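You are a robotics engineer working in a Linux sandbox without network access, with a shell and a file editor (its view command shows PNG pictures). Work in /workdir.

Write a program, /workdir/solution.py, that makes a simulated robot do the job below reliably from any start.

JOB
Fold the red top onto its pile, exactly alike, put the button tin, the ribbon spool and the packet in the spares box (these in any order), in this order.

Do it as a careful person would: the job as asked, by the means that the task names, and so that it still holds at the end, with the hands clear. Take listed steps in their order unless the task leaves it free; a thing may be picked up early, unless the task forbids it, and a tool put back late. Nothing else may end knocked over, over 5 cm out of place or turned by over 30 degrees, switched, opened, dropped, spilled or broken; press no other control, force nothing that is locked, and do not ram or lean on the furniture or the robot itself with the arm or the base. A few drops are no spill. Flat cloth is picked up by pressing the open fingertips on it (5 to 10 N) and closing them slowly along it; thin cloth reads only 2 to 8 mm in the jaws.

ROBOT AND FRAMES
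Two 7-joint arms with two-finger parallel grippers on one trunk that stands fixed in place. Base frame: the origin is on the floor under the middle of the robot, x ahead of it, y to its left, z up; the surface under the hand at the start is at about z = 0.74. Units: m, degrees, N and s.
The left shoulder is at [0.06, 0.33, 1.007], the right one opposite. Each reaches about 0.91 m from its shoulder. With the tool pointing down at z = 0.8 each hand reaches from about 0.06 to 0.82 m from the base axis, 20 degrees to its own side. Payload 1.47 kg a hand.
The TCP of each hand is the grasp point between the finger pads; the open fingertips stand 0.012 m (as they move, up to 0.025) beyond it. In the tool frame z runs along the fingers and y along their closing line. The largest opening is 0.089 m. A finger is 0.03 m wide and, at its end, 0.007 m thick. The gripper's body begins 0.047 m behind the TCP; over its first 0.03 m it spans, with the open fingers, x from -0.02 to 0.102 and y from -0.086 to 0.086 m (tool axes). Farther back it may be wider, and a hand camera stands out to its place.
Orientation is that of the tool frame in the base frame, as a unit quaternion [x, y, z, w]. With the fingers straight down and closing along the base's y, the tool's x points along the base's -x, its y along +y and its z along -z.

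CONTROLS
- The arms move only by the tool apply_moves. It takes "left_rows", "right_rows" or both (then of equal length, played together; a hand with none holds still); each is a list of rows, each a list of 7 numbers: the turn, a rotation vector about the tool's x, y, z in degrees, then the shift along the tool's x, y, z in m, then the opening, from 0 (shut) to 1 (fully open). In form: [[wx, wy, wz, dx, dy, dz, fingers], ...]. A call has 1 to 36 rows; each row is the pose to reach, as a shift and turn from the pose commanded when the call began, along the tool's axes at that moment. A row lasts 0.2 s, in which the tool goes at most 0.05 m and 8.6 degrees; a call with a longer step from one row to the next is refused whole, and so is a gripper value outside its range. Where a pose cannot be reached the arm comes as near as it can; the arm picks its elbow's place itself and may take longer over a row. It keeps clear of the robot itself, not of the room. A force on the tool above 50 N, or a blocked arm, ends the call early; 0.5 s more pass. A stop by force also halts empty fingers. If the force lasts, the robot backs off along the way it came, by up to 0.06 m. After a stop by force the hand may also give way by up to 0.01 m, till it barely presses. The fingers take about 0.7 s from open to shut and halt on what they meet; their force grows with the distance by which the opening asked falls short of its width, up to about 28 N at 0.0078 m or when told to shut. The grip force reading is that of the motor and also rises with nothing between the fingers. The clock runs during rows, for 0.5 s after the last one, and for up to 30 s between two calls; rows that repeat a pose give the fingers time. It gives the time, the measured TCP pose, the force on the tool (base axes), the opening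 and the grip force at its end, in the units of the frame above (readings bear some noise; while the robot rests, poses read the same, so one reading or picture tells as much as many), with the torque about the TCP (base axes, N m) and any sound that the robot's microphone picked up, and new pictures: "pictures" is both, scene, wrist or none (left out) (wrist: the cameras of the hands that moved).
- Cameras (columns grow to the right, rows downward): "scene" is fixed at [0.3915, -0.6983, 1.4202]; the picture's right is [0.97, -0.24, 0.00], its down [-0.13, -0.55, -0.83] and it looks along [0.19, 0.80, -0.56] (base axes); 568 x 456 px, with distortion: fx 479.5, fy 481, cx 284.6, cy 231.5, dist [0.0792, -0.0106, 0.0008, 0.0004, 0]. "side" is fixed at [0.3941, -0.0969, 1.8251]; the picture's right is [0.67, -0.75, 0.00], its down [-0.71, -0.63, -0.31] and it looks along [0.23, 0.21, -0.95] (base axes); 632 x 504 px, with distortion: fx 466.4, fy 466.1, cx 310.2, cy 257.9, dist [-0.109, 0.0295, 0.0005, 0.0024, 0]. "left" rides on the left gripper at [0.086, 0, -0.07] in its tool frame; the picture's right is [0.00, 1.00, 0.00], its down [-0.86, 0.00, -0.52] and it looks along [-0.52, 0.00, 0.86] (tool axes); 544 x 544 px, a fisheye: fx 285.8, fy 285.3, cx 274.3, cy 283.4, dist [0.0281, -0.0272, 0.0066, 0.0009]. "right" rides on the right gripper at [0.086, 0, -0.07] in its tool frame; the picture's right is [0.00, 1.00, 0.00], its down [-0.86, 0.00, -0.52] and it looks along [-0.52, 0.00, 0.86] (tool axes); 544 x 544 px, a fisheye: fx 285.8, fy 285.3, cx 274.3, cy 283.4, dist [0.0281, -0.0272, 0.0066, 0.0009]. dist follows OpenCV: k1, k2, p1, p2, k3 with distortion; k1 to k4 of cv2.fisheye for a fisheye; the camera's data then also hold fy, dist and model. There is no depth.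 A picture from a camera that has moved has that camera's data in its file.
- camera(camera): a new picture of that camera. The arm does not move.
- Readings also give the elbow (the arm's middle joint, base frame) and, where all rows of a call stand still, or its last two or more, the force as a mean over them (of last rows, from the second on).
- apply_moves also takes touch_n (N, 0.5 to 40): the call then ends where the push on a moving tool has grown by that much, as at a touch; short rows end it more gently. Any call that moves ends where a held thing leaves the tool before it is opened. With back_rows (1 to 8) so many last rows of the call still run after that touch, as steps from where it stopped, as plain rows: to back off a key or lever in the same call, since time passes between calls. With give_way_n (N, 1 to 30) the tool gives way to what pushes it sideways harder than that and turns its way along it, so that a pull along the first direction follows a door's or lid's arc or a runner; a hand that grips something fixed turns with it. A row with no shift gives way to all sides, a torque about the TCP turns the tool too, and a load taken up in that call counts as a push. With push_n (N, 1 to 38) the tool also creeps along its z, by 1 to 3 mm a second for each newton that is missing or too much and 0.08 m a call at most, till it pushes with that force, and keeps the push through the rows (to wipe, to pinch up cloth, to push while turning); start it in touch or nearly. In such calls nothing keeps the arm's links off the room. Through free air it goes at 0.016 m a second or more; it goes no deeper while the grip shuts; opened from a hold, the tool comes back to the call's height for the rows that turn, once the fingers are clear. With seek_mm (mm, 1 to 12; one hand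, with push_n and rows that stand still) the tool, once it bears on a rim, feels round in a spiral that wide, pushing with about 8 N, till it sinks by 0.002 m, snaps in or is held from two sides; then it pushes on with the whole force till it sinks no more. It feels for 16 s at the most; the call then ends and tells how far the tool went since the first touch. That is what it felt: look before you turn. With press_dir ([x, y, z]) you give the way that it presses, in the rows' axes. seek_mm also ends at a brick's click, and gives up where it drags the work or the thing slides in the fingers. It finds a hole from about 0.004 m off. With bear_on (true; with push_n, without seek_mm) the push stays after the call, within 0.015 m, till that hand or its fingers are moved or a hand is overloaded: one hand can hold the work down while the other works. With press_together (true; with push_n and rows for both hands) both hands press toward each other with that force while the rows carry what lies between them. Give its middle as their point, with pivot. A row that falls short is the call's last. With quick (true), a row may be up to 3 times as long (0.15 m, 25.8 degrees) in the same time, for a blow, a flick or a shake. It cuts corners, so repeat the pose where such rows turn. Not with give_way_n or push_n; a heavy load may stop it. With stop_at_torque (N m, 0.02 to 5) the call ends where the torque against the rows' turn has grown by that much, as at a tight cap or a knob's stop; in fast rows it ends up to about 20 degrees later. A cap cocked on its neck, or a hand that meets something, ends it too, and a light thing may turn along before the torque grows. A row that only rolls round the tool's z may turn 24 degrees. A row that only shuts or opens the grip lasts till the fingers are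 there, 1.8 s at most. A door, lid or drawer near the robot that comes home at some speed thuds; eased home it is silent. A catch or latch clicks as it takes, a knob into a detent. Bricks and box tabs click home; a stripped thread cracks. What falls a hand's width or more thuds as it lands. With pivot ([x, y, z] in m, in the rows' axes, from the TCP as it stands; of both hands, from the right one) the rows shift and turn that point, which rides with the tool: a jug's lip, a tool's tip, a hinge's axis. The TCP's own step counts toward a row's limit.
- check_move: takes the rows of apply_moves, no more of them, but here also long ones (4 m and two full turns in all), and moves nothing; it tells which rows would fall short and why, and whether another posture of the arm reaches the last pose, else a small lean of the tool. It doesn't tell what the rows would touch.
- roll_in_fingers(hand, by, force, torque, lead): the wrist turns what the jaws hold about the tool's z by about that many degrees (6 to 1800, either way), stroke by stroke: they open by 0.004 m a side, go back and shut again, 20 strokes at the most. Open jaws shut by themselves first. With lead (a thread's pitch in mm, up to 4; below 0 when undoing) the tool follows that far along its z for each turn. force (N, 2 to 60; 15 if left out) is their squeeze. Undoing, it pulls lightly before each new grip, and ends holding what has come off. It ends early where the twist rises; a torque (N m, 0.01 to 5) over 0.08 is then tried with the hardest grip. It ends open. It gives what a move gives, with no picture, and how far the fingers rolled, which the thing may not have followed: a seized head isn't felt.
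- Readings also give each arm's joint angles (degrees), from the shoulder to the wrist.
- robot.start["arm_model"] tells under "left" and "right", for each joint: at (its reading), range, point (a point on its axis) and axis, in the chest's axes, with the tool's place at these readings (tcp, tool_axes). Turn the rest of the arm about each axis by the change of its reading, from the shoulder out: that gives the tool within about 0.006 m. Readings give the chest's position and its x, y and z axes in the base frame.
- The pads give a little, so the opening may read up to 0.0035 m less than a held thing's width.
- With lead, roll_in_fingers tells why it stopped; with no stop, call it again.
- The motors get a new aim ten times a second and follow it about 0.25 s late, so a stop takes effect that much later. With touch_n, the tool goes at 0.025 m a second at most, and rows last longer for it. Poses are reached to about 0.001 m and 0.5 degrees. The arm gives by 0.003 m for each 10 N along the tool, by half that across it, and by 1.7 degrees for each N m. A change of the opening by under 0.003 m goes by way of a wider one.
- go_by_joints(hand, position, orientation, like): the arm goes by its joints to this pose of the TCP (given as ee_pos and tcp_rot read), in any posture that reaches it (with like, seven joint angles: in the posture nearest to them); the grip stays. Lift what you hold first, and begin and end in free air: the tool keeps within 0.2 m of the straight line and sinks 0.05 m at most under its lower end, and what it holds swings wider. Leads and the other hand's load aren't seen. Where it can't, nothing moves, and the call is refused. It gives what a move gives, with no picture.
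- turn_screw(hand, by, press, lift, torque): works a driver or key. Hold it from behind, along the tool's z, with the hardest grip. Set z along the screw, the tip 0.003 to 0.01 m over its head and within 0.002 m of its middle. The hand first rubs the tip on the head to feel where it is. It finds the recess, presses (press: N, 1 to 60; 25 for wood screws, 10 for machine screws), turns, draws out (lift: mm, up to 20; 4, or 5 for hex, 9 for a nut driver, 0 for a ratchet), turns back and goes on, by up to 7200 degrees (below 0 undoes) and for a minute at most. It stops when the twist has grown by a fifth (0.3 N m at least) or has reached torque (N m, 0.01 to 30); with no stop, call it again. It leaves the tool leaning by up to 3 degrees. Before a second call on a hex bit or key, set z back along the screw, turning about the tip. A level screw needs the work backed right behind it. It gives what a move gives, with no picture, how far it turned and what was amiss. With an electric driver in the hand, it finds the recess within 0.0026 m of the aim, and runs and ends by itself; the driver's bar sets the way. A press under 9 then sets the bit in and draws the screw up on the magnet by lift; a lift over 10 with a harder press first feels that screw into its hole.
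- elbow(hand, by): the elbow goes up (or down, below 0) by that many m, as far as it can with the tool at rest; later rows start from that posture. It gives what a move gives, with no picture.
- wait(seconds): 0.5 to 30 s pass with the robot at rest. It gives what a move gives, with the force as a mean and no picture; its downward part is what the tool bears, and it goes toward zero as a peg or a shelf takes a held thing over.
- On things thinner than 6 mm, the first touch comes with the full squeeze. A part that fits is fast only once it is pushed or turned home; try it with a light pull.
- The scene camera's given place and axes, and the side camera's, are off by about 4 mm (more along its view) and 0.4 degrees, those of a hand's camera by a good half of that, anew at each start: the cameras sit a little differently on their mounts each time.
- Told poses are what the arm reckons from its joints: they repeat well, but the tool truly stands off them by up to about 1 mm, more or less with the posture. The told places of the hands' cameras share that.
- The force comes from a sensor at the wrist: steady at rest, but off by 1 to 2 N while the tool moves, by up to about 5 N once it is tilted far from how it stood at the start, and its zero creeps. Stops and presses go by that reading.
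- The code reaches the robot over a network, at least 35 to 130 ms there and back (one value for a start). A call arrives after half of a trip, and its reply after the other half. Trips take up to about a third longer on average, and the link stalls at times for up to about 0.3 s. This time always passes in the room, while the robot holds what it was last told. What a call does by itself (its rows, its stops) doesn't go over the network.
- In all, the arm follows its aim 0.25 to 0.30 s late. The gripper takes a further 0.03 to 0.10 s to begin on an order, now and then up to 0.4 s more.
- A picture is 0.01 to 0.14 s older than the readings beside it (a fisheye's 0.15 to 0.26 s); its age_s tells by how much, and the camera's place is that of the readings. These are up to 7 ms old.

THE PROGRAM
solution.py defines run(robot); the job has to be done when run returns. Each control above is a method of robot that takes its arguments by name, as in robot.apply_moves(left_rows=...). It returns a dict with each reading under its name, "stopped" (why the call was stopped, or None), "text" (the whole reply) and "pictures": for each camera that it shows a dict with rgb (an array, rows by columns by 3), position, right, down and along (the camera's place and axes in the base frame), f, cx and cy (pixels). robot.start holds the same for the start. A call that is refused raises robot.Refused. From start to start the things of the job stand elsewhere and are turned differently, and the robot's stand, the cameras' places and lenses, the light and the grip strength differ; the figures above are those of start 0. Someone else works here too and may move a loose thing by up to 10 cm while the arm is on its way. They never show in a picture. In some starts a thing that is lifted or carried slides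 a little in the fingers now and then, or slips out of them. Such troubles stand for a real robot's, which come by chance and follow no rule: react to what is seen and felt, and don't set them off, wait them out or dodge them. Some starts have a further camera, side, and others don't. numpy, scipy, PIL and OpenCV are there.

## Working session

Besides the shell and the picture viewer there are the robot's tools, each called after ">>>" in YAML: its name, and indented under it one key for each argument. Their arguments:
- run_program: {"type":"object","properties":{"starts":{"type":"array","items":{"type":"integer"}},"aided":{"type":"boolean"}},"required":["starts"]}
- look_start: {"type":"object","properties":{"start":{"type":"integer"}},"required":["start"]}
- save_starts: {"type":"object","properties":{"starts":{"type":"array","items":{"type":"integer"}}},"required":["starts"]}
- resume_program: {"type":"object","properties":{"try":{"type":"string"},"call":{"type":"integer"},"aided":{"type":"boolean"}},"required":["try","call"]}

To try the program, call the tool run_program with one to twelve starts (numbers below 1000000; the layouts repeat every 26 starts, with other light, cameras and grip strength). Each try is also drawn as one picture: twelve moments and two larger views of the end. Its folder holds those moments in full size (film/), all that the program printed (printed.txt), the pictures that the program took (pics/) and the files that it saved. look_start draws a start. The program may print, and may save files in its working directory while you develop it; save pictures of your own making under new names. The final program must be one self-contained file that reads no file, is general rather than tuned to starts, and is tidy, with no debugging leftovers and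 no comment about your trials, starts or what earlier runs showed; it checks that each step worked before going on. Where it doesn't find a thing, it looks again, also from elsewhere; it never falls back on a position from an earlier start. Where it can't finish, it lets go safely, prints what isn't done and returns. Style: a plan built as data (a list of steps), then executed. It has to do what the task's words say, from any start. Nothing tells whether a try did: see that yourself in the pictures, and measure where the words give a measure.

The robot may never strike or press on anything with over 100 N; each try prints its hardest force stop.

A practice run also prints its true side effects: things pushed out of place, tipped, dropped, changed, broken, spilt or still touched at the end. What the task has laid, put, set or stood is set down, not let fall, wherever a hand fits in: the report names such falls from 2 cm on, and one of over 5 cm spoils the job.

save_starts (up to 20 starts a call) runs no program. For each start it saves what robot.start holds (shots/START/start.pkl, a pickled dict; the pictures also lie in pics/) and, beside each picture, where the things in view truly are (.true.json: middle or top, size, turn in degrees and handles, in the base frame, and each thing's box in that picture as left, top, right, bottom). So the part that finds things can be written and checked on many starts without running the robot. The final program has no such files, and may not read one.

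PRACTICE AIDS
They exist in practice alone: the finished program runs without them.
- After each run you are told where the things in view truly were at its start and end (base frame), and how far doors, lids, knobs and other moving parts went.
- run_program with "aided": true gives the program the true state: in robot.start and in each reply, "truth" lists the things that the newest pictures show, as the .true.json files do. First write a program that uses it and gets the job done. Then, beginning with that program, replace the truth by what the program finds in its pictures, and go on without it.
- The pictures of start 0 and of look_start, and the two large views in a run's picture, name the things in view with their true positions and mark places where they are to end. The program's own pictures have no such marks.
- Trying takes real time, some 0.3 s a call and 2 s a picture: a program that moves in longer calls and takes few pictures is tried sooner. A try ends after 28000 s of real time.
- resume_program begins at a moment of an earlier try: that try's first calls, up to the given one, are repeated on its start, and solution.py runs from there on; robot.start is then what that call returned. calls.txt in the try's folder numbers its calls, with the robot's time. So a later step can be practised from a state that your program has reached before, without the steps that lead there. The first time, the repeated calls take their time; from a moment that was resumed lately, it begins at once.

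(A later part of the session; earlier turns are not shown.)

>>> run_program:
  starts: [23,25,35,44,46,39,28,30,31,40,42,26]
  aided: true

```text
start 23: the program ran to its end; ended at 309 s after 159 calls; force stops 0; side effects: none; picture: runs/026_start23/film.png
truly, at the start (base frame, m): red top middle [0.422, 0.071, 0.772], its own corners (two of the hem, then the upper outer ends) [[0.411, -0.008, 0.741], [0.417, 0.065, 0.741], [0.529, 0.099, 0.741], [0.336, 0.033, 0.741]], the middle of its top edge [0.462, 0.148, 0.745], 20% lying open; button tin middle [0.754, -0.09, 0.75], turned -62.0 degrees; spares box top [0.61, -0.34, 0.753], turned -90.0 degrees; ribbon spool middle [0.699, 0.053, 0.752], turned 87.0 degrees; packet middle [0.605, -0.213, 0.759], turned -9.0 degrees; folded red top middle [0.347, -0.351, 0.801], turned -90.0 degrees; folded red top middle [0.355, -0.345, 0.78], turned -89.0 degrees; folded red top middle [0.347, -0.354, 0.759], turned -92.0 degrees; order board middle [0.347, -0.35, 0.744], turned -91.0 degrees; spares board middle [0.61, -0.26, 0.744], turned -90.0 degrees; spares box middle [0.61, -0.34, 0.766], turned -90.0 degrees
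truly, at the end (base frame, m): red top middle [0.478, 0.229, 0.746], its own corners (two of the hem, then the upper outer ends) [[0.481, -0.045, 0.745], [0.322, 0.179, 0.748], [0.5, 0.448, 0.745], [0.349, 0.179, 0.741]], the middle of its top edge [0.486, 0.386, 0.742], 53% lying open; button tin middle [0.754, -0.09, 0.75], turned -62.0 degrees; spares box top [0.61, -0.34, 0.753], turned -90.0 degrees; ribbon spool middle [0.763, -0.193, 0.752], turned 87.0 degrees; packet middle [0.605, -0.213, 0.759], turned -9.0 degrees; spares board middle [0.61, -0.26, 0.744], turned -90.0 degrees; spares box middle [0.61, -0.34, 0.766], turned -90.0 degrees; folded red top middle [0.347, -0.351, 0.801], turned -90.0 degrees
fold in the left sleeve: the fingers caught too little cloth
Not done: spread the top out; turn it face down; draw it near; smooth it; fold in the right sleeve; fold in the left sleeve; fold in the right seam; fold in the left seam; fold the top in half; lay it on its pile; pat it flat; put the ribbon spool in the spares box; put the button tin in the spares box; put the packet in the spares box

start 25: the program ran to its end; ended at 369 s after 186 calls; force stops 0; side effects: none; picture: runs/026_start25/film.png
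truly, at the start (base frame, m): red top middle [0.402, 0.092, 0.772], its own corners (two of the hem, then the upper outer ends) [[0.391, 0.013, 0.741], [0.397, 0.086, 0.741], [0.509, 0.12, 0.741], [0.316, 0.053, 0.741]], the middle of its top edge [0.441, 0.169, 0.745], 21% lying open; button tin middle [0.685, 0.059, 0.75], turned -93.0 degrees; spares box top [0.609, -0.332, 0.753], turned -90.0 degrees; ribbon spool middle [0.751, -0.153, 0.752], turned -166.0 degrees; packet middle [0.557, -0.079, 0.756], turned 29.0 degrees; folded red top middle [0.35, -0.323, 0.801], turned -86.0 degrees; folded red top middle [0.358, -0.314, 0.78], turned -85.0 degrees; folded red top middle [0.353, -0.322, 0.759], turned -88.0 degrees; order board middle [0.35, -0.322, 0.744], turned -87.0 degrees; spares board middle [0.608, -0.252, 0.744], turned -90.0 degrees; spares box middle [0.609, -0.332, 0.766], turned -90.0 degrees
truly, at the end (base frame, m): red top middle [0.333, -0.322, 0.826], its own corners (two of the hem, then the upper outer ends) [[0.427, -0.225, 0.824], [0.405, -0.347, 0.813], [0.34, -0.276, 0.837], [0.353, -0.342, 0.826]], the middle of its top edge [0.451, -0.314, 0.813], 27% lying open; button tin middle [0.574, -0.309, 0.763], turned -99.0 degrees; spares box top [0.609, -0.332, 0.753], turned -90.0 degrees; ribbon spool middle [0.638, -0.31, 0.765], turned 180.0 degrees; packet middle [0.61, -0.361, 0.763], turned 0.0 degrees; spares box middle [0.609, -0.332, 0.766], turned -90.0 degrees; folded red top middle [0.35, -0.323, 0.801], turned -86.0 degrees; folded red top middle [0.358, -0.314, 0.78], turned -85.0 degrees; spares board middle [0.608, -0.252, 0.744], turned -90.0 degrees; folded red top middle [0.353, -0.322, 0.759], turned -88.0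 degrees; order board middle [0.35, -0.322, 0.744], turned -87.0 degrees
All done.

start 35: the program ran to its end; ended at 395 s after 209 calls; force stops 0; side effects: none; picture: runs/026_start35/film.png
truly, at the start (base frame, m): red top middle [0.469, 0.046, 0.772], its own corners (two of the hem, then the upper outer ends) [[0.484, -0.032, 0.741], [0.467, 0.038, 0.741], [0.561, 0.107, 0.741], [0.4, -0.019, 0.741]], the middle of its top edge [0.481, 0.132, 0.745], 21% lying open; button tin middle [0.619, 0.054, 0.75], turned -93.0 degrees; spares box top [0.639, -0.295, 0.753], turned -167.0 degrees; ribbon spool middle [0.703, -0.157, 0.759], turned -31.0 degrees; packet middle [0.529, -0.103, 0.759], turned 20.0 degrees; folded red top middle [0.348, -0.36, 0.801], turned -87.0 degrees; folded red top middle [0.355, -0.352, 0.78], turned -86.0 degrees; folded red top middle [0.351, -0.36, 0.759], turned -88.0 degrees; order board middle [0.348, -0.359, 0.744], turned -87.0 degrees
truly, at the end (base frame, m): red top middle [0.32, -0.361, 0.825], its own corners (two of the hem, then the upper outer ends) [[0.423, -0.289, 0.815], [0.412, -0.405, 0.817], [0.32, -0.348, 0.833], [0.337, -0.378, 0.822]], the middle of its top edge [0.446, -0.355, 0.813], 29% lying open; button tin middle [0.601, -0.276, 0.763], turned -87.0 degrees; spares box top [0.639, -0.293, 0.753], turned -166.0 degrees; ribbon spool middle [0.659, -0.259, 0.765], turned -36.0 degrees; packet middle [0.648, -0.317, 0.763], turned 15.0 degrees; spares box middle [0.639, -0.293, 0.766], turned -166.0 degrees; spares board middle [0.61, -0.26, 0.744], turned -90.0 degrees; folded red top middle [0.348, -0.36, 0.801], turned -87.0 degrees; folded red top middle [0.355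, -0.352, 0.78], turned -86.0 degrees; folded red top middle [0.351, -0.36, 0.759], turned -88.0 degrees; order board middle [0.348, -0.359, 0.744], turned -87.0 degrees
All done.

start 44: the program ran to its end; ended at 400 s after 219 calls; force stops 0; side effects: none; picture: runs/026_start44/film.png
truly, at the start (base frame, m): red top middle [0.473, 0.103, 0.772], its own corners (two of the hem, then the upper outer ends) [[0.476, 0.024, 0.741], [0.469, 0.096, 0.741], [0.572, 0.15, 0.741], [0.395, 0.05, 0.741]], the middle of its top edge [0.497, 0.186, 0.745], 20% lying open; button tin middle [0.757, -0.121, 0.75], turned 23.0 degrees; spares box top [0.594, -0.269, 0.753], turned 4.0 degrees; ribbon spool middle [0.489, -0.015, 0.752], turned -10.0 degrees; packet middle [0.656, -0.035, 0.75], turned -3.0 degrees; folded red top middle [0.354, -0.312, 0.801], turned -89.0 degrees; folded red top middle [0.361, -0.305, 0.78], turned -88.0 degrees; folded red top middle [0.354, -0.313, 0.759], turned -91.0 degrees
truly, at the end (base frame, m): red top middle [0.345, -0.312, 0.825], its own corners (two of the hem, then the upper outer ends) [[0.429, -0.259, 0.815], [0.448, -0.355, 0.818], [0.351, -0.283, 0.826], [0.384, -0.346, 0.831]], the middle of its top edge [0.46, -0.311, 0.813], 28% lying open; button tin middle [0.557, -0.246, 0.763], turned 10.0 degrees; spares box top [0.594, -0.269, 0.753], turned 4.0 degrees; ribbon spool middle [0.627, -0.242, 0.765], turned -78.0 degrees; packet middle [0.592, -0.294, 0.763], turned 3.0 degrees; folded red top middle [0.354, -0.312, 0.801], turned -89.0 degrees; spares box middle [0.594, -0.269, 0.766], turned 4.0 degrees; folded red top middle [0.361, -0.305, 0.78], turned -88.0 degrees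; spares board middle [0.61, -0.258, 0.744], turned -95.0 degrees; folded red top middle [0.354, -0.313, 0.759], turned -91.0 degrees; order board middle [0.353, -0.311, 0.744], turned -89.0 degrees
put the packet in the spares box: the fingers didn't get the packet
All done.

start 46: the program ran to its end; ended at 402 s after 204 calls; force stops 0; side effects: none; picture: runs/026_start46/film.png
truly, at the start (base frame, m): red top middle [0.452, 0.167, 0.772], its own corners (two of the hem, then the upper outer ends) [[0.452, 0.087, 0.741], [0.448, 0.16, 0.741], [0.553, 0.21, 0.741], [0.372, 0.116, 0.741]], the middle of its top edge [0.479, 0.249, 0.745], 20% lying open; button tin middle [0.702, -0.037, 0.758], turned -130.0 degrees; spares box top [0.632, -0.281, 0.753], turned -93.0 degrees; ribbon spool middle [0.649, -0.165, 0.761], turned -120.0 degrees; packet middle [0.576, -0.018, 0.756], turned 119.0 degrees; folded red top middle [0.361, -0.304, 0.801], turned -90.0 degrees; folded red top middle [0.369, -0.298, 0.78], turned -89.0 degrees; folded red top middle [0.361, -0.307, 0.759], turned -92.0 degrees; order board middle [0.361, -0.303, 0.744], turned -90.0 degrees; spares board middle [0.636, -0.201, 0.744], turned -93.0 degrees; spares box middle [0.632, -0.281, 0.766], turned -93.0 degrees
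truly, at the end (base frame, m): red top middle [0.349, -0.312, 0.824], its own corners (two of the hem, then the upper outer ends) [[0.446, -0.238, 0.83], [0.449, -0.323, 0.817], [0.343, -0.287, 0.828], [0.363, -0.332, 0.827]], the middle of its top edge [0.459, -0.317, 0.813], 27% lying open; button tin middle [0.601, -0.255, 0.763], turned -145.0 degrees; spares box top [0.634, -0.279, 0.753], turned -94.0 degrees; ribbon spool middle [0.668, -0.258, 0.765], turned 150.0 degrees; packet middle [0.632, -0.307, 0.763], turned 177.0 degrees; spares box middle [0.634, -0.279, 0.766], turned -94.0 degrees; folded red top middle [0.361, -0.304, 0.801], turned -90.0 degrees; spares board middle [0.64, -0.199, 0.744], turned -94.0 degrees; folded red top middle [0.369, -0.298, 0.78], turned -89.0 degrees; folded red top middle [0.361, -0.307, 0.759], turned -92.0 degrees; order board middle [0.361, -0.303, 0.744], turned -90.0 degrees
make room for folding: stopped in row 8 (right hand): the held thing left the tool; the commanded pose is now the measured one
All done.

start 39: the program ran to its end; ended at 356 s after 182 calls; force stops 0; side effects: none; picture: runs/026_start39/film.png
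truly, at the start (base frame, m): red top middle [0.489, 0.168, 0.772], its own corners (two of the hem, then the upper outer ends) [[0.481, 0.089, 0.741], [0.485, 0.161, 0.741], [0.595, 0.199, 0.741], [0.404, 0.126, 0.741]], the middle of its top edge [0.526, 0.246, 0.745], 20% lying open; button tin middle [0.629, -0.088, 0.759], turned -74.0 degrees; spares box top [0.611, -0.303, 0.753], turned -90.0 degrees; ribbon spool middle [0.756, -0.143, 0.752], turned -111.0 degrees; packet middle [0.698, 0.013, 0.75], turned -134.0 degrees; folded red top middle [0.349, -0.29, 0.801], turned -87.0 degrees; folded red top middle [0.357, -0.282, 0.78], turned -85.0 degrees; folded red top middle [0.352, -0.29, 0.759], turned -88.0 degrees; order board middle [0.349, -0.289, 0.744], turned -87.0 degrees; spares board middle [0.611, -0.223, 0.744], turned -90.0 degrees; spares box middle [0.611, -0.303, 0.766], turned -90.0 degrees
truly, at the end (base frame, m): red top middle [0.487, 0.243, 0.748], its own corners (two of the hem, then the upper outer ends) [[0.368, 0.095, 0.742], [0.463, -0.004, 0.744], [0.361, 0.289, 0.752], [0.431, 0.423, 0.747]], the middle of its top edge [0.574, 0.429, 0.749], 52% lying open; button tin middle [0.629, -0.088, 0.759], turned -74.0 degrees; spares box top [0.611, -0.303, 0.753], turned -90.0 degrees; ribbon spool middle [0.756, -0.143, 0.752], turned -111.0 degrees; packet middle [0.636, -0.168, 0.759], turned -132.0 degrees; spares board middle [0.612, -0.223, 0.744], turned -90.0 degrees; spares box middle [0.611, -0.303, 0.766], turned -90.0 degrees; folded red top middle [0.349, -0.29, 0.801], turned -87.0 degrees; folded red top middle [0.357, -0.282, 0.78], turned -85.0 degrees
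fold in the left sleeve: the fingers caught too little cloth
fold in the left sleeve: the fingers caught too little cloth
Not done: spread the top out; turn it face down; draw it near; smooth it; fold in the right sleeve; fold in the left sleeve; fold in the right seam; fold in the left seam; fold the top in half; lay it on its pile; pat it flat; put the ribbon spool in the spares box; put the button tin in the spares box; put the packet in the spares box

start 28: the program ran to its end; ended at 408 s after 216 calls; force stops 0; side effects: none; picture: runs/026_start28/film.png
truly, at the start (base frame, m): red top middle [0.399, 0.162, 0.772], its own corners (two of the hem, then the upper outer ends) [[0.384, 0.084, 0.741], [0.393, 0.156, 0.741], [0.506, 0.186, 0.741], [0.311, 0.128, 0.741]], the middle of its top edge [0.441, 0.238, 0.745], 20% lying open; button tin middle [0.512, -0.096, 0.756], turned 56.0 degrees; spares box top [0.61, -0.34, 0.753], turned -90.0 degrees; ribbon spool middle [0.675, -0.186, 0.761], turned -38.0 degrees; packet middle [0.596, -0.166, 0.759], turned -106.0 degrees; folded red top middle [0.353, -0.352, 0.801], turned -92.0 degrees; folded red top middle [0.359, -0.347, 0.78], turned -90.0 degrees; folded red top middle [0.353, -0.356, 0.759], turned -93.0 degrees; order board middle [0.353, -0.351, 0.744], turned -92.0 degrees
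truly, at the end (base frame, m): red top middle [0.489, 0.186, 0.751], its own corners (two of the hem, then the upper outer ends) [[0.4, 0.033, 0.753], [0.428, -0.032, 0.745], [0.335, 0.286, 0.75], [0.47, 0.242, 0.745]], the middle of its top edge [0.556, 0.398, 0.743], 48% lying open; button tin middle [0.457, -0.161, 0.75], turned 46.0 degrees; spares box top [0.61, -0.34, 0.753], turned -90.0 degrees; ribbon spool middle [0.675, -0.186, 0.761], turned -38.0 degrees; packet middle [0.596, -0.166, 0.759], turned -106.0 degrees; spares board middle [0.61, -0.26, 0.744], turned -90.0 degrees; spares box middle [0.61, -0.34, 0.766], turned -90.0 degrees; folded red top middle [0.353, -0.352, 0.801], turned -92.0 degrees
fold in the right sleeve: the fingers caught too little cloth
fold in the right sleeve: the fingers caught too little cloth
fold in the left sleeve: the fingers caught too little cloth
fold in the left sleeve: the fingers caught too little cloth
fold in the left sleeve: the fingers caught too little cloth
fold in the left sleeve: the fingers caught too little cloth
fold in the right sleeve: the red top doesn't lie straight
Not done: spread the top out; turn it face down; draw it near; smooth it; fold in the right sleeve; fold in the left sleeve; fold in the right seam; fold in the left seam; fold the top in half; lay it on its pile; pat it flat; put the ribbon spool in the spares box; put the button tin in the spares box; put the packet in the spares box

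start 30: the program ran to its end; ended at 379 s after 190 calls; force stops 0; side effects: none; picture: runs/026_start30/film.png
truly, at the start (base frame, m): red top middle [0.48, -0.005, 0.772], its own corners (two of the hem, then the upper outer ends) [[0.484, -0.084, 0.741], [0.476, -0.012, 0.741], [0.578, 0.044, 0.741], [0.403, -0.06, 0.741]], the middle of its top edge [0.502, 0.079, 0.745], 21% lying open; button tin middle [0.6, -0.132, 0.75], turned -13.0 degrees; spares box top [0.655, -0.413, 0.753], turned 175.0 degrees; ribbon spool middle [0.701, -0.123, 0.752], turned -156.0 degrees; packet middle [0.667, -0.253, 0.759], turned 128.0 degrees; folded red top middle [0.365, -0.411, 0.801], turned -88.0 degrees; folded red top middle [0.373, -0.404, 0.78], turned -87.0 degrees; folded red top middle [0.367, -0.412, 0.759], turned -90.0 degrees; order board middle [0.365, -0.41, 0.744], turned -88.0 degrees; spares board middle [0.61, -0.36, 0.744], turned -90.0 degrees; spares box middle [0.655, -0.413, 0.766], turned 175.0 degrees
truly, at the end (base frame, m): red top middle [0.356, -0.41, 0.824], its own corners (two of the hem, then the upper outer ends) [[0.452, -0.367, 0.819], [0.454, -0.434, 0.816], [0.366, -0.387, 0.826], [0.387, -0.431, 0.82]], the middle of its top edge [0.466, -0.393, 0.813], 26% lying open; button tin middle [0.625, -0.384, 0.763], turned -28.0 degrees; spares box top [0.655, -0.413, 0.753], turned 175.0 degrees; ribbon spool middle [0.69, -0.39, 0.765], turned -179.0 degrees; packet middle [0.653, -0.437, 0.763], turned 174.0 degrees; spares box middle [0.655, -0.413, 0.766], turned 175.0 degrees; spares board middle [0.61, -0.36, 0.744], turned -90.0 degrees; folded red top middle [0.365, -0.411, 0.801],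 turned -88.0 degrees; folded red top middle [0.373, -0.404, 0.78], turned -87.0 degrees; folded red top middle [0.367, -0.412, 0.759], turned -90.0 degrees; order board middle [0.365, -0.41, 0.744], turned -88.0 degrees
put the button tin in the spares box: stopped in row 8 (right hand): the held thing left the tool; the commanded pose is now the measured one
All done.

start 31: the program ran to its end; ended at 359 s after 179 calls; force stops 0; side effects: none; picture: runs/026_start31/film.png
truly, at the start (base frame, m): red top middle [0.401, 0.075, 0.772], its own corners (two of the hem, then the upper outer ends) [[0.414, -0.003, 0.741], [0.398, 0.068, 0.741], [0.495, 0.134, 0.741], [0.33, 0.013, 0.741]], the middle of its top edge [0.416, 0.161, 0.745], 21% lying open; button tin middle [0.549, -0.124, 0.758], turned -154.0 degrees; spares box top [0.628, -0.364, 0.753], turned -84.0 degrees; ribbon spool middle [0.599, -0.239, 0.761], turned -65.0 degrees; packet middle [0.743, -0.17, 0.75], turned 86.0 degrees; folded red top middle [0.351, -0.345, 0.801], turned -91.0 degrees; folded red top middle [0.357, -0.34, 0.78], turned -90.0 degrees; folded red top middle [0.351, -0.348, 0.759], turned -93.0 degrees; order board middle [0.351, -0.344, 0.744], turned -91.0 degrees; spares board middle [0.621, -0.285, 0.744], turned -84.0 degrees; spares box middle [0.628, -0.364, 0.766], turned -84.0 degrees
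truly, at the end (base frame, m): red top middle [0.343, -0.347, 0.825], its own corners (two of the hem, then the upper outer ends) [[0.447, -0.274, 0.815], [0.43, -0.379, 0.814], [0.361, -0.314, 0.831], [0.368, -0.391, 0.826]], the middle of its top edge [0.458, -0.344, 0.813], 27% lying open; button tin middle [0.594, -0.345, 0.763], turned 178.0 degrees; spares box top [0.628, -0.364, 0.753], turned -84.0 degrees; ribbon spool middle [0.663, -0.338, 0.765], turned -118.0 degrees; packet middle [0.63, -0.392, 0.763], turned 6.0 degrees; spares box middle [0.628, -0.364, 0.766], turned -84.0 degrees; spares board middle [0.621, -0.285, 0.744], turned -84.0 degrees; folded red top middle [0.351, -0.345, 0.801], turned -91.0 degrees; folded red top middle [0.357, -0.34, 0.78], turned -90.0 degrees; folded red top middle [0.351, -0.348, 0.759], turned -93.0 degrees; order board middle [0.351, -0.344, 0.744], turned -91.0 degrees
put the button tin in the spares box: the fingers didn't get the button tin
All done.

start 40: the program ran to its end; ended at 383 s after 202 calls; force stops 0; side effects: none; picture: runs/026_start40/film.png
truly, at the start (base frame, m): red top middle [0.418, 0.098, 0.772], its own corners (two of the hem, then the upper outer ends) [[0.413, 0.019, 0.741], [0.414, 0.092, 0.741], [0.522, 0.135, 0.741], [0.335, 0.053, 0.741]], the middle of its top edge [0.45, 0.179, 0.745], 21% lying open; button tin middle [0.569, -0.209, 0.759], turned 163.0 degrees; spares box top [0.631, -0.403, 0.753], turned -89.0 degrees; ribbon spool middle [0.597, -0.077, 0.752], turned 104.0 degrees; packet middle [0.759, -0.215, 0.75], turned 28.0 degrees; folded red top middle [0.36, -0.397, 0.801], turned -85.0 degrees; folded red top middle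 [0.367, -0.387, 0.78], turned -84.0 degrees; folded red top middle [0.362, -0.395, 0.759], turned -86.0 degrees; order board middle [0.36, -0.396, 0.744], turned -85.0 degrees; spares board middle [0.629, -0.323, 0.744], turned -89.0 degrees; spares box middle [0.631, -0.403, 0.766], turned -89.0 degrees
truly, at the end (base frame, m): red top middle [0.345, -0.393, 0.824], its own corners (two of the hem, then the upper outer ends) [[0.411, -0.361, 0.817], [0.438, -0.401, 0.82], [0.332, -0.358, 0.834], [0.346, -0.427, 0.824]], the middle of its top edge [0.47, -0.378, 0.813], 27% lying open; button tin middle [0.599, -0.378, 0.763], turned 153.0 degrees; spares box top [0.631, -0.402, 0.753], turned -88.0 degrees; ribbon spool middle [0.663, -0.376, 0.765], turned 84.0 degrees; packet middle [0.629, -0.426, 0.763], turned 3.0 degrees; spares box middle [0.631, -0.402, 0.766], turned -88.0 degrees; folded red top middle [0.36, -0.397, 0.801], turned -85.0 degrees; spares board middle [0.629, -0.323, 0.744], turned -89.0 degrees; folded red top middle [0.367, -0.387, 0.78], turned -84.0 degrees; folded red top middle [0.362, -0.395, 0.759], turned -86.0 degrees; order board middle [0.36, -0.396, 0.744], turned -85.0 degrees
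fold in the right sleeve: the fingers caught too little cloth
fold in the right sleeve: the fingers caught too little cloth
All done.

start 42: the program ran to its end; ended at 349 s after 185 calls; force stops 0; side effects: none; picture: runs/026_start42/film.png
truly, at the start (base frame, m): red top middle [0.378, 0.106, 0.772], its own corners (two of the hem, then the upper outer ends) [[0.37, 0.027, 0.741], [0.374, 0.099, 0.741], [0.483, 0.138, 0.741], [0.294, 0.064, 0.741]], the middle of its top edge [0.414, 0.185, 0.745], 20% lying open; button tin middle [0.753, -0.137, 0.75], turned -1.0 degrees; spares box top [0.662, -0.321, 0.753], turned -96.0 degrees; ribbon spool middle [0.662, -0.126, 0.761], turned 105.0 degrees; packet middle [0.659, 0.021, 0.75], turned -104.0 degrees
truly, at the end (base frame, m): red top middle [0.48, 0.195, 0.747], its own corners (two of the hem, then the upper outer ends) [[0.333, 0.14, 0.742], [0.453, -0.036, 0.742], [0.318, 0.211, 0.749], [0.523, 0.396, 0.741]], the middle of its top edge [0.535, 0.345, 0.746], 55% lying open; button tin middle [0.753, -0.137, 0.75], turned -1.0 degrees; spares box top [0.662, -0.321, 0.753], turned -96.0 degrees; ribbon spool middle [0.662, -0.126, 0.761], turned 105.0 degrees; packet middle [0.595, -0.184, 0.759], turned -102.0 degrees; spares board middle [0.607, -0.271, 0.744], turned -89.0 degrees; spares box middle [0.662, -0.321, 0.766], turned -96.0 degrees; folded red top middle [0.357, -0.248, 0.801], turned -94.0 degrees; folded red top middle [0.362, -0.246, 0.78], turned -93.0 degrees; folded red top middle [0.356, -0.254, 0.759], turned -96.0 degrees
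make room for folding: the fingers didn't get the packet
fold in the right sleeve: the fingers caught too little cloth
fold in the right sleeve: the fingers caught too little cloth
fold in the left sleeve: the fingers caught too little cloth
Not done: spread the top out; turn it face down; draw it near; smooth it; fold in the right sleeve; fold in the left sleeve; fold in the right seam; fold in the left seam; fold the top in half; lay it on its pile; pat it flat; put the ribbon spool in the spares box; put the button tin in the spares box; put the packet in the spares box

start 26: the program ran to its end; ended at 356 s after 181 calls; force stops 0; side effects: none; picture: runs/026_start26/film.png
truly, at the start (base frame, m): red top middle [0.368, 0.094, 0.772], its own corners (two of the hem, then the upper outer ends) [[0.345, 0.018, 0.741], [0.362, 0.089, 0.741], [0.478, 0.106, 0.741], [0.277, 0.07, 0.741]], the middle of its top edge [0.419, 0.164, 0.745], 21% lying open; button tin middle [0.644, 0.014, 0.75], turned -34.0 degrees; spares box top [0.692, -0.228, 0.753], turned 179.0 degrees; ribbon spool middle [0.545, -0.092, 0.759], turned -64.0 degrees; packet middle [0.549, -0.222, 0.759], turned -20.0 degrees; folded red top middle [0.36, -0.321, 0.801], turned -90.0 degrees; folded red top middle [0.368, -0.315, 0.78], turned -89.0 degrees; folded red top middle [0.36, -0.323, 0.759], turned -91.0 degrees; order board middle [0.36, -0.32, 0.744], turned -90.0 degrees; spares board middle [0.61, -0.26, 0.744], turned -90.0 degrees
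truly, at the end (base frame, m): red top middle [0.347, -0.321, 0.824], its own corners (two of the hem, then the upper outer ends) [[0.42, -0.248, 0.813], [0.455, -0.349, 0.814], [0.37, -0.278, 0.828], [0.366, -0.363, 0.822]], the middle of its top edge [0.462, -0.324, 0.813], 27% lying open; button tin middle [0.66, -0.205, 0.763], turned -92.0 degrees; spares box top [0.692, -0.228, 0.753], turned 179.0 degrees; ribbon spool middle [0.724, -0.206, 0.765], turned -99.0 degrees; packet middle [0.696, -0.257, 0.763], turned 0.0 degrees; spares box middle [0.692, -0.228, 0.766], turned 179.0 degrees; spares board middle [0.61, -0.26, 0.744], turned -90.0 degrees; folded red top middle [0.36, -0.321, 0.801], turned -90.0 degrees; folded red top middle [0.368, -0.315, 0.78], turned -89.0 degrees; folded red top middle [0.36, -0.323, 0.759], turned -91.0 degrees; order board middle [0.36, -0.32, 0.744], turned -90.0 degrees
All done.
```

```bash
cd /workdir/dev; cat > dg.sh <<'E'
python dig.py $1 | sed 's/pz[0-9]* //g; s/!! *TEXT[^!|]*/T /g; s/!! *MOVE[^!|]*/M /g; s/!! PRINT[^!|]*//g; s/!! TROUBLE check failed:/!!/g' | cut -c1-420
E
sh dg.sh 026 | grep -E '^(25|26|30|31|44|46)'; W=225 python show.py 026 0,2,3,4,5,-2,-1,E 25,26,30,31,44,46;  O=b W=225 python show.py 026 2,3,4,5 23,28,35,39,40,42; grep -h '^\[shut' ../runs/026_start*/log.txt | awk '$4 ~ /y1[3-7]/ && /r:/ && $5!="l[0,0]" {printf "%s ",$8}'; grep -h '^\[page' ../runs/026_start*/log.txt | awk '{printf "%s ",$3}'
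```

```text
25 | a-15 c0 R80,78,76,71,64 L158,228,153,153,154 | a-13 c-4 R86,88,88,86,82 L87,87,89,95,100 | a-13 c-4 R86,88,88,86,82 L87,87,89,95,100 | a-12 c-4 R86,88,90,91,88 L87,88,90,90,79 | pk 0.186 0.211 3.876 0.185 w9.9 w9.6 hang 1,-184 ez42 [-0.001, 0.0] 0.008 0.908 ez37 [-0.001, -0.001] 0.01 0.901 
26 T | a-13 c0 R82,80,81,80,79 L186,221,148,147,149 | a-14 c-6 R89,86,86,84,82 L89,86,87,94,96 | a-14 c-6 R89,86,86,84,82 L89,86,87,94,96 | a-14 c-6 R89,86,86,84,82 L89,86,87,94,96 | pk 0.185 0.208 -0.516 0.19 w8.4 w8.4 hang 1,-183 ez44 [-0.003, -0.001] 0.008 0.907 ez41 [-0.003, -0.001] 0.008 0.918 
30 | a-5 c0 R84,82,83,82,80 L196,229,161,161,162 | a-5 c-4 R87,88,87,87,85 L89,87,88,99,145 | a-5 c-4 R87,88,88,87,85 L89,87,88,99,145 | a-7 c-2 R89,90,90,89,83 L90,89,90,99,101 | pk 0.184 0.217 -2.717 0.19 w8.9 w8.5 hang 4,-178 ez39 [0.003, 0.0] 0.01 0.9 ez37 [0.002, 0.002] 0.01 0.909 T M !! put the button tin in the spares box 
31 | a-13 c0 R86,85,82,82,81 L187,230,152,148,149 | a-12 c-2 R87,87,85,86,84 L89,85,86,101,141 | a-12 c0 R87,86,85,85,84 L89,85,86,100,141 | a-14 c-2 R88,88,85,86,85 L88,87,86,87,88 | pk 0.192 0.199 0.664 0.182 w8.1 w8.4 hang -1,-186 ez34 [0.003, -0.001] 0.008 0.918 ez33 [0.003, 0.0] 0.008 0.926 !! put the button tin in the spares box 
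44 | a-14 c0 R82,77,78,76,71 L200,230,160,157,159 | a-13 c-6 R91,87,88,86,81 L90,87,88,95,103 | a-13 c-4 R91,87,87,86,82 L90,88,89,95,103 | a-14 c-6 R92,88,89,88,83 L89,88,88,87,75 | pk 0.188 0.202 2.26 0.181 w9.5 w8.4 hang -2,-191 ez38 [0.004, 0.001] 0.006 0.922 ez36 [0.001, -0.002] 0.008 0.915 !! put the packet in the spares box 
46 T M !! make room for folding | a-15 c0 R85,82,80,75,71 L166,227,150,149,151 | a-13 c-2 R89,88,89,88,87 L88,88,89,98,105 | a-13 c-2 R89,88,89,88,87 L88,88,88,98,105 | a-13 c-2 R89,89,89,87,83 L88,88,89,92,90 | pk 0.183 0.211 0.199 0.188 w8.2 w8.8 hang -10,-181 ez41 [-0.001, -0.005] 0.011 0.912 ez40 [-0.002, -0.005] 0.011 0.911 
j-32 j28 j-28 j-6 j-87 j4 j4 j-9 j-40 j-2 j167 j-35 j-26 j-28 j-45 0.28 0.303 0.285 0.282 0.279 0.291 0.281 0.272 0.284 0.293 0.285 0.29 
```

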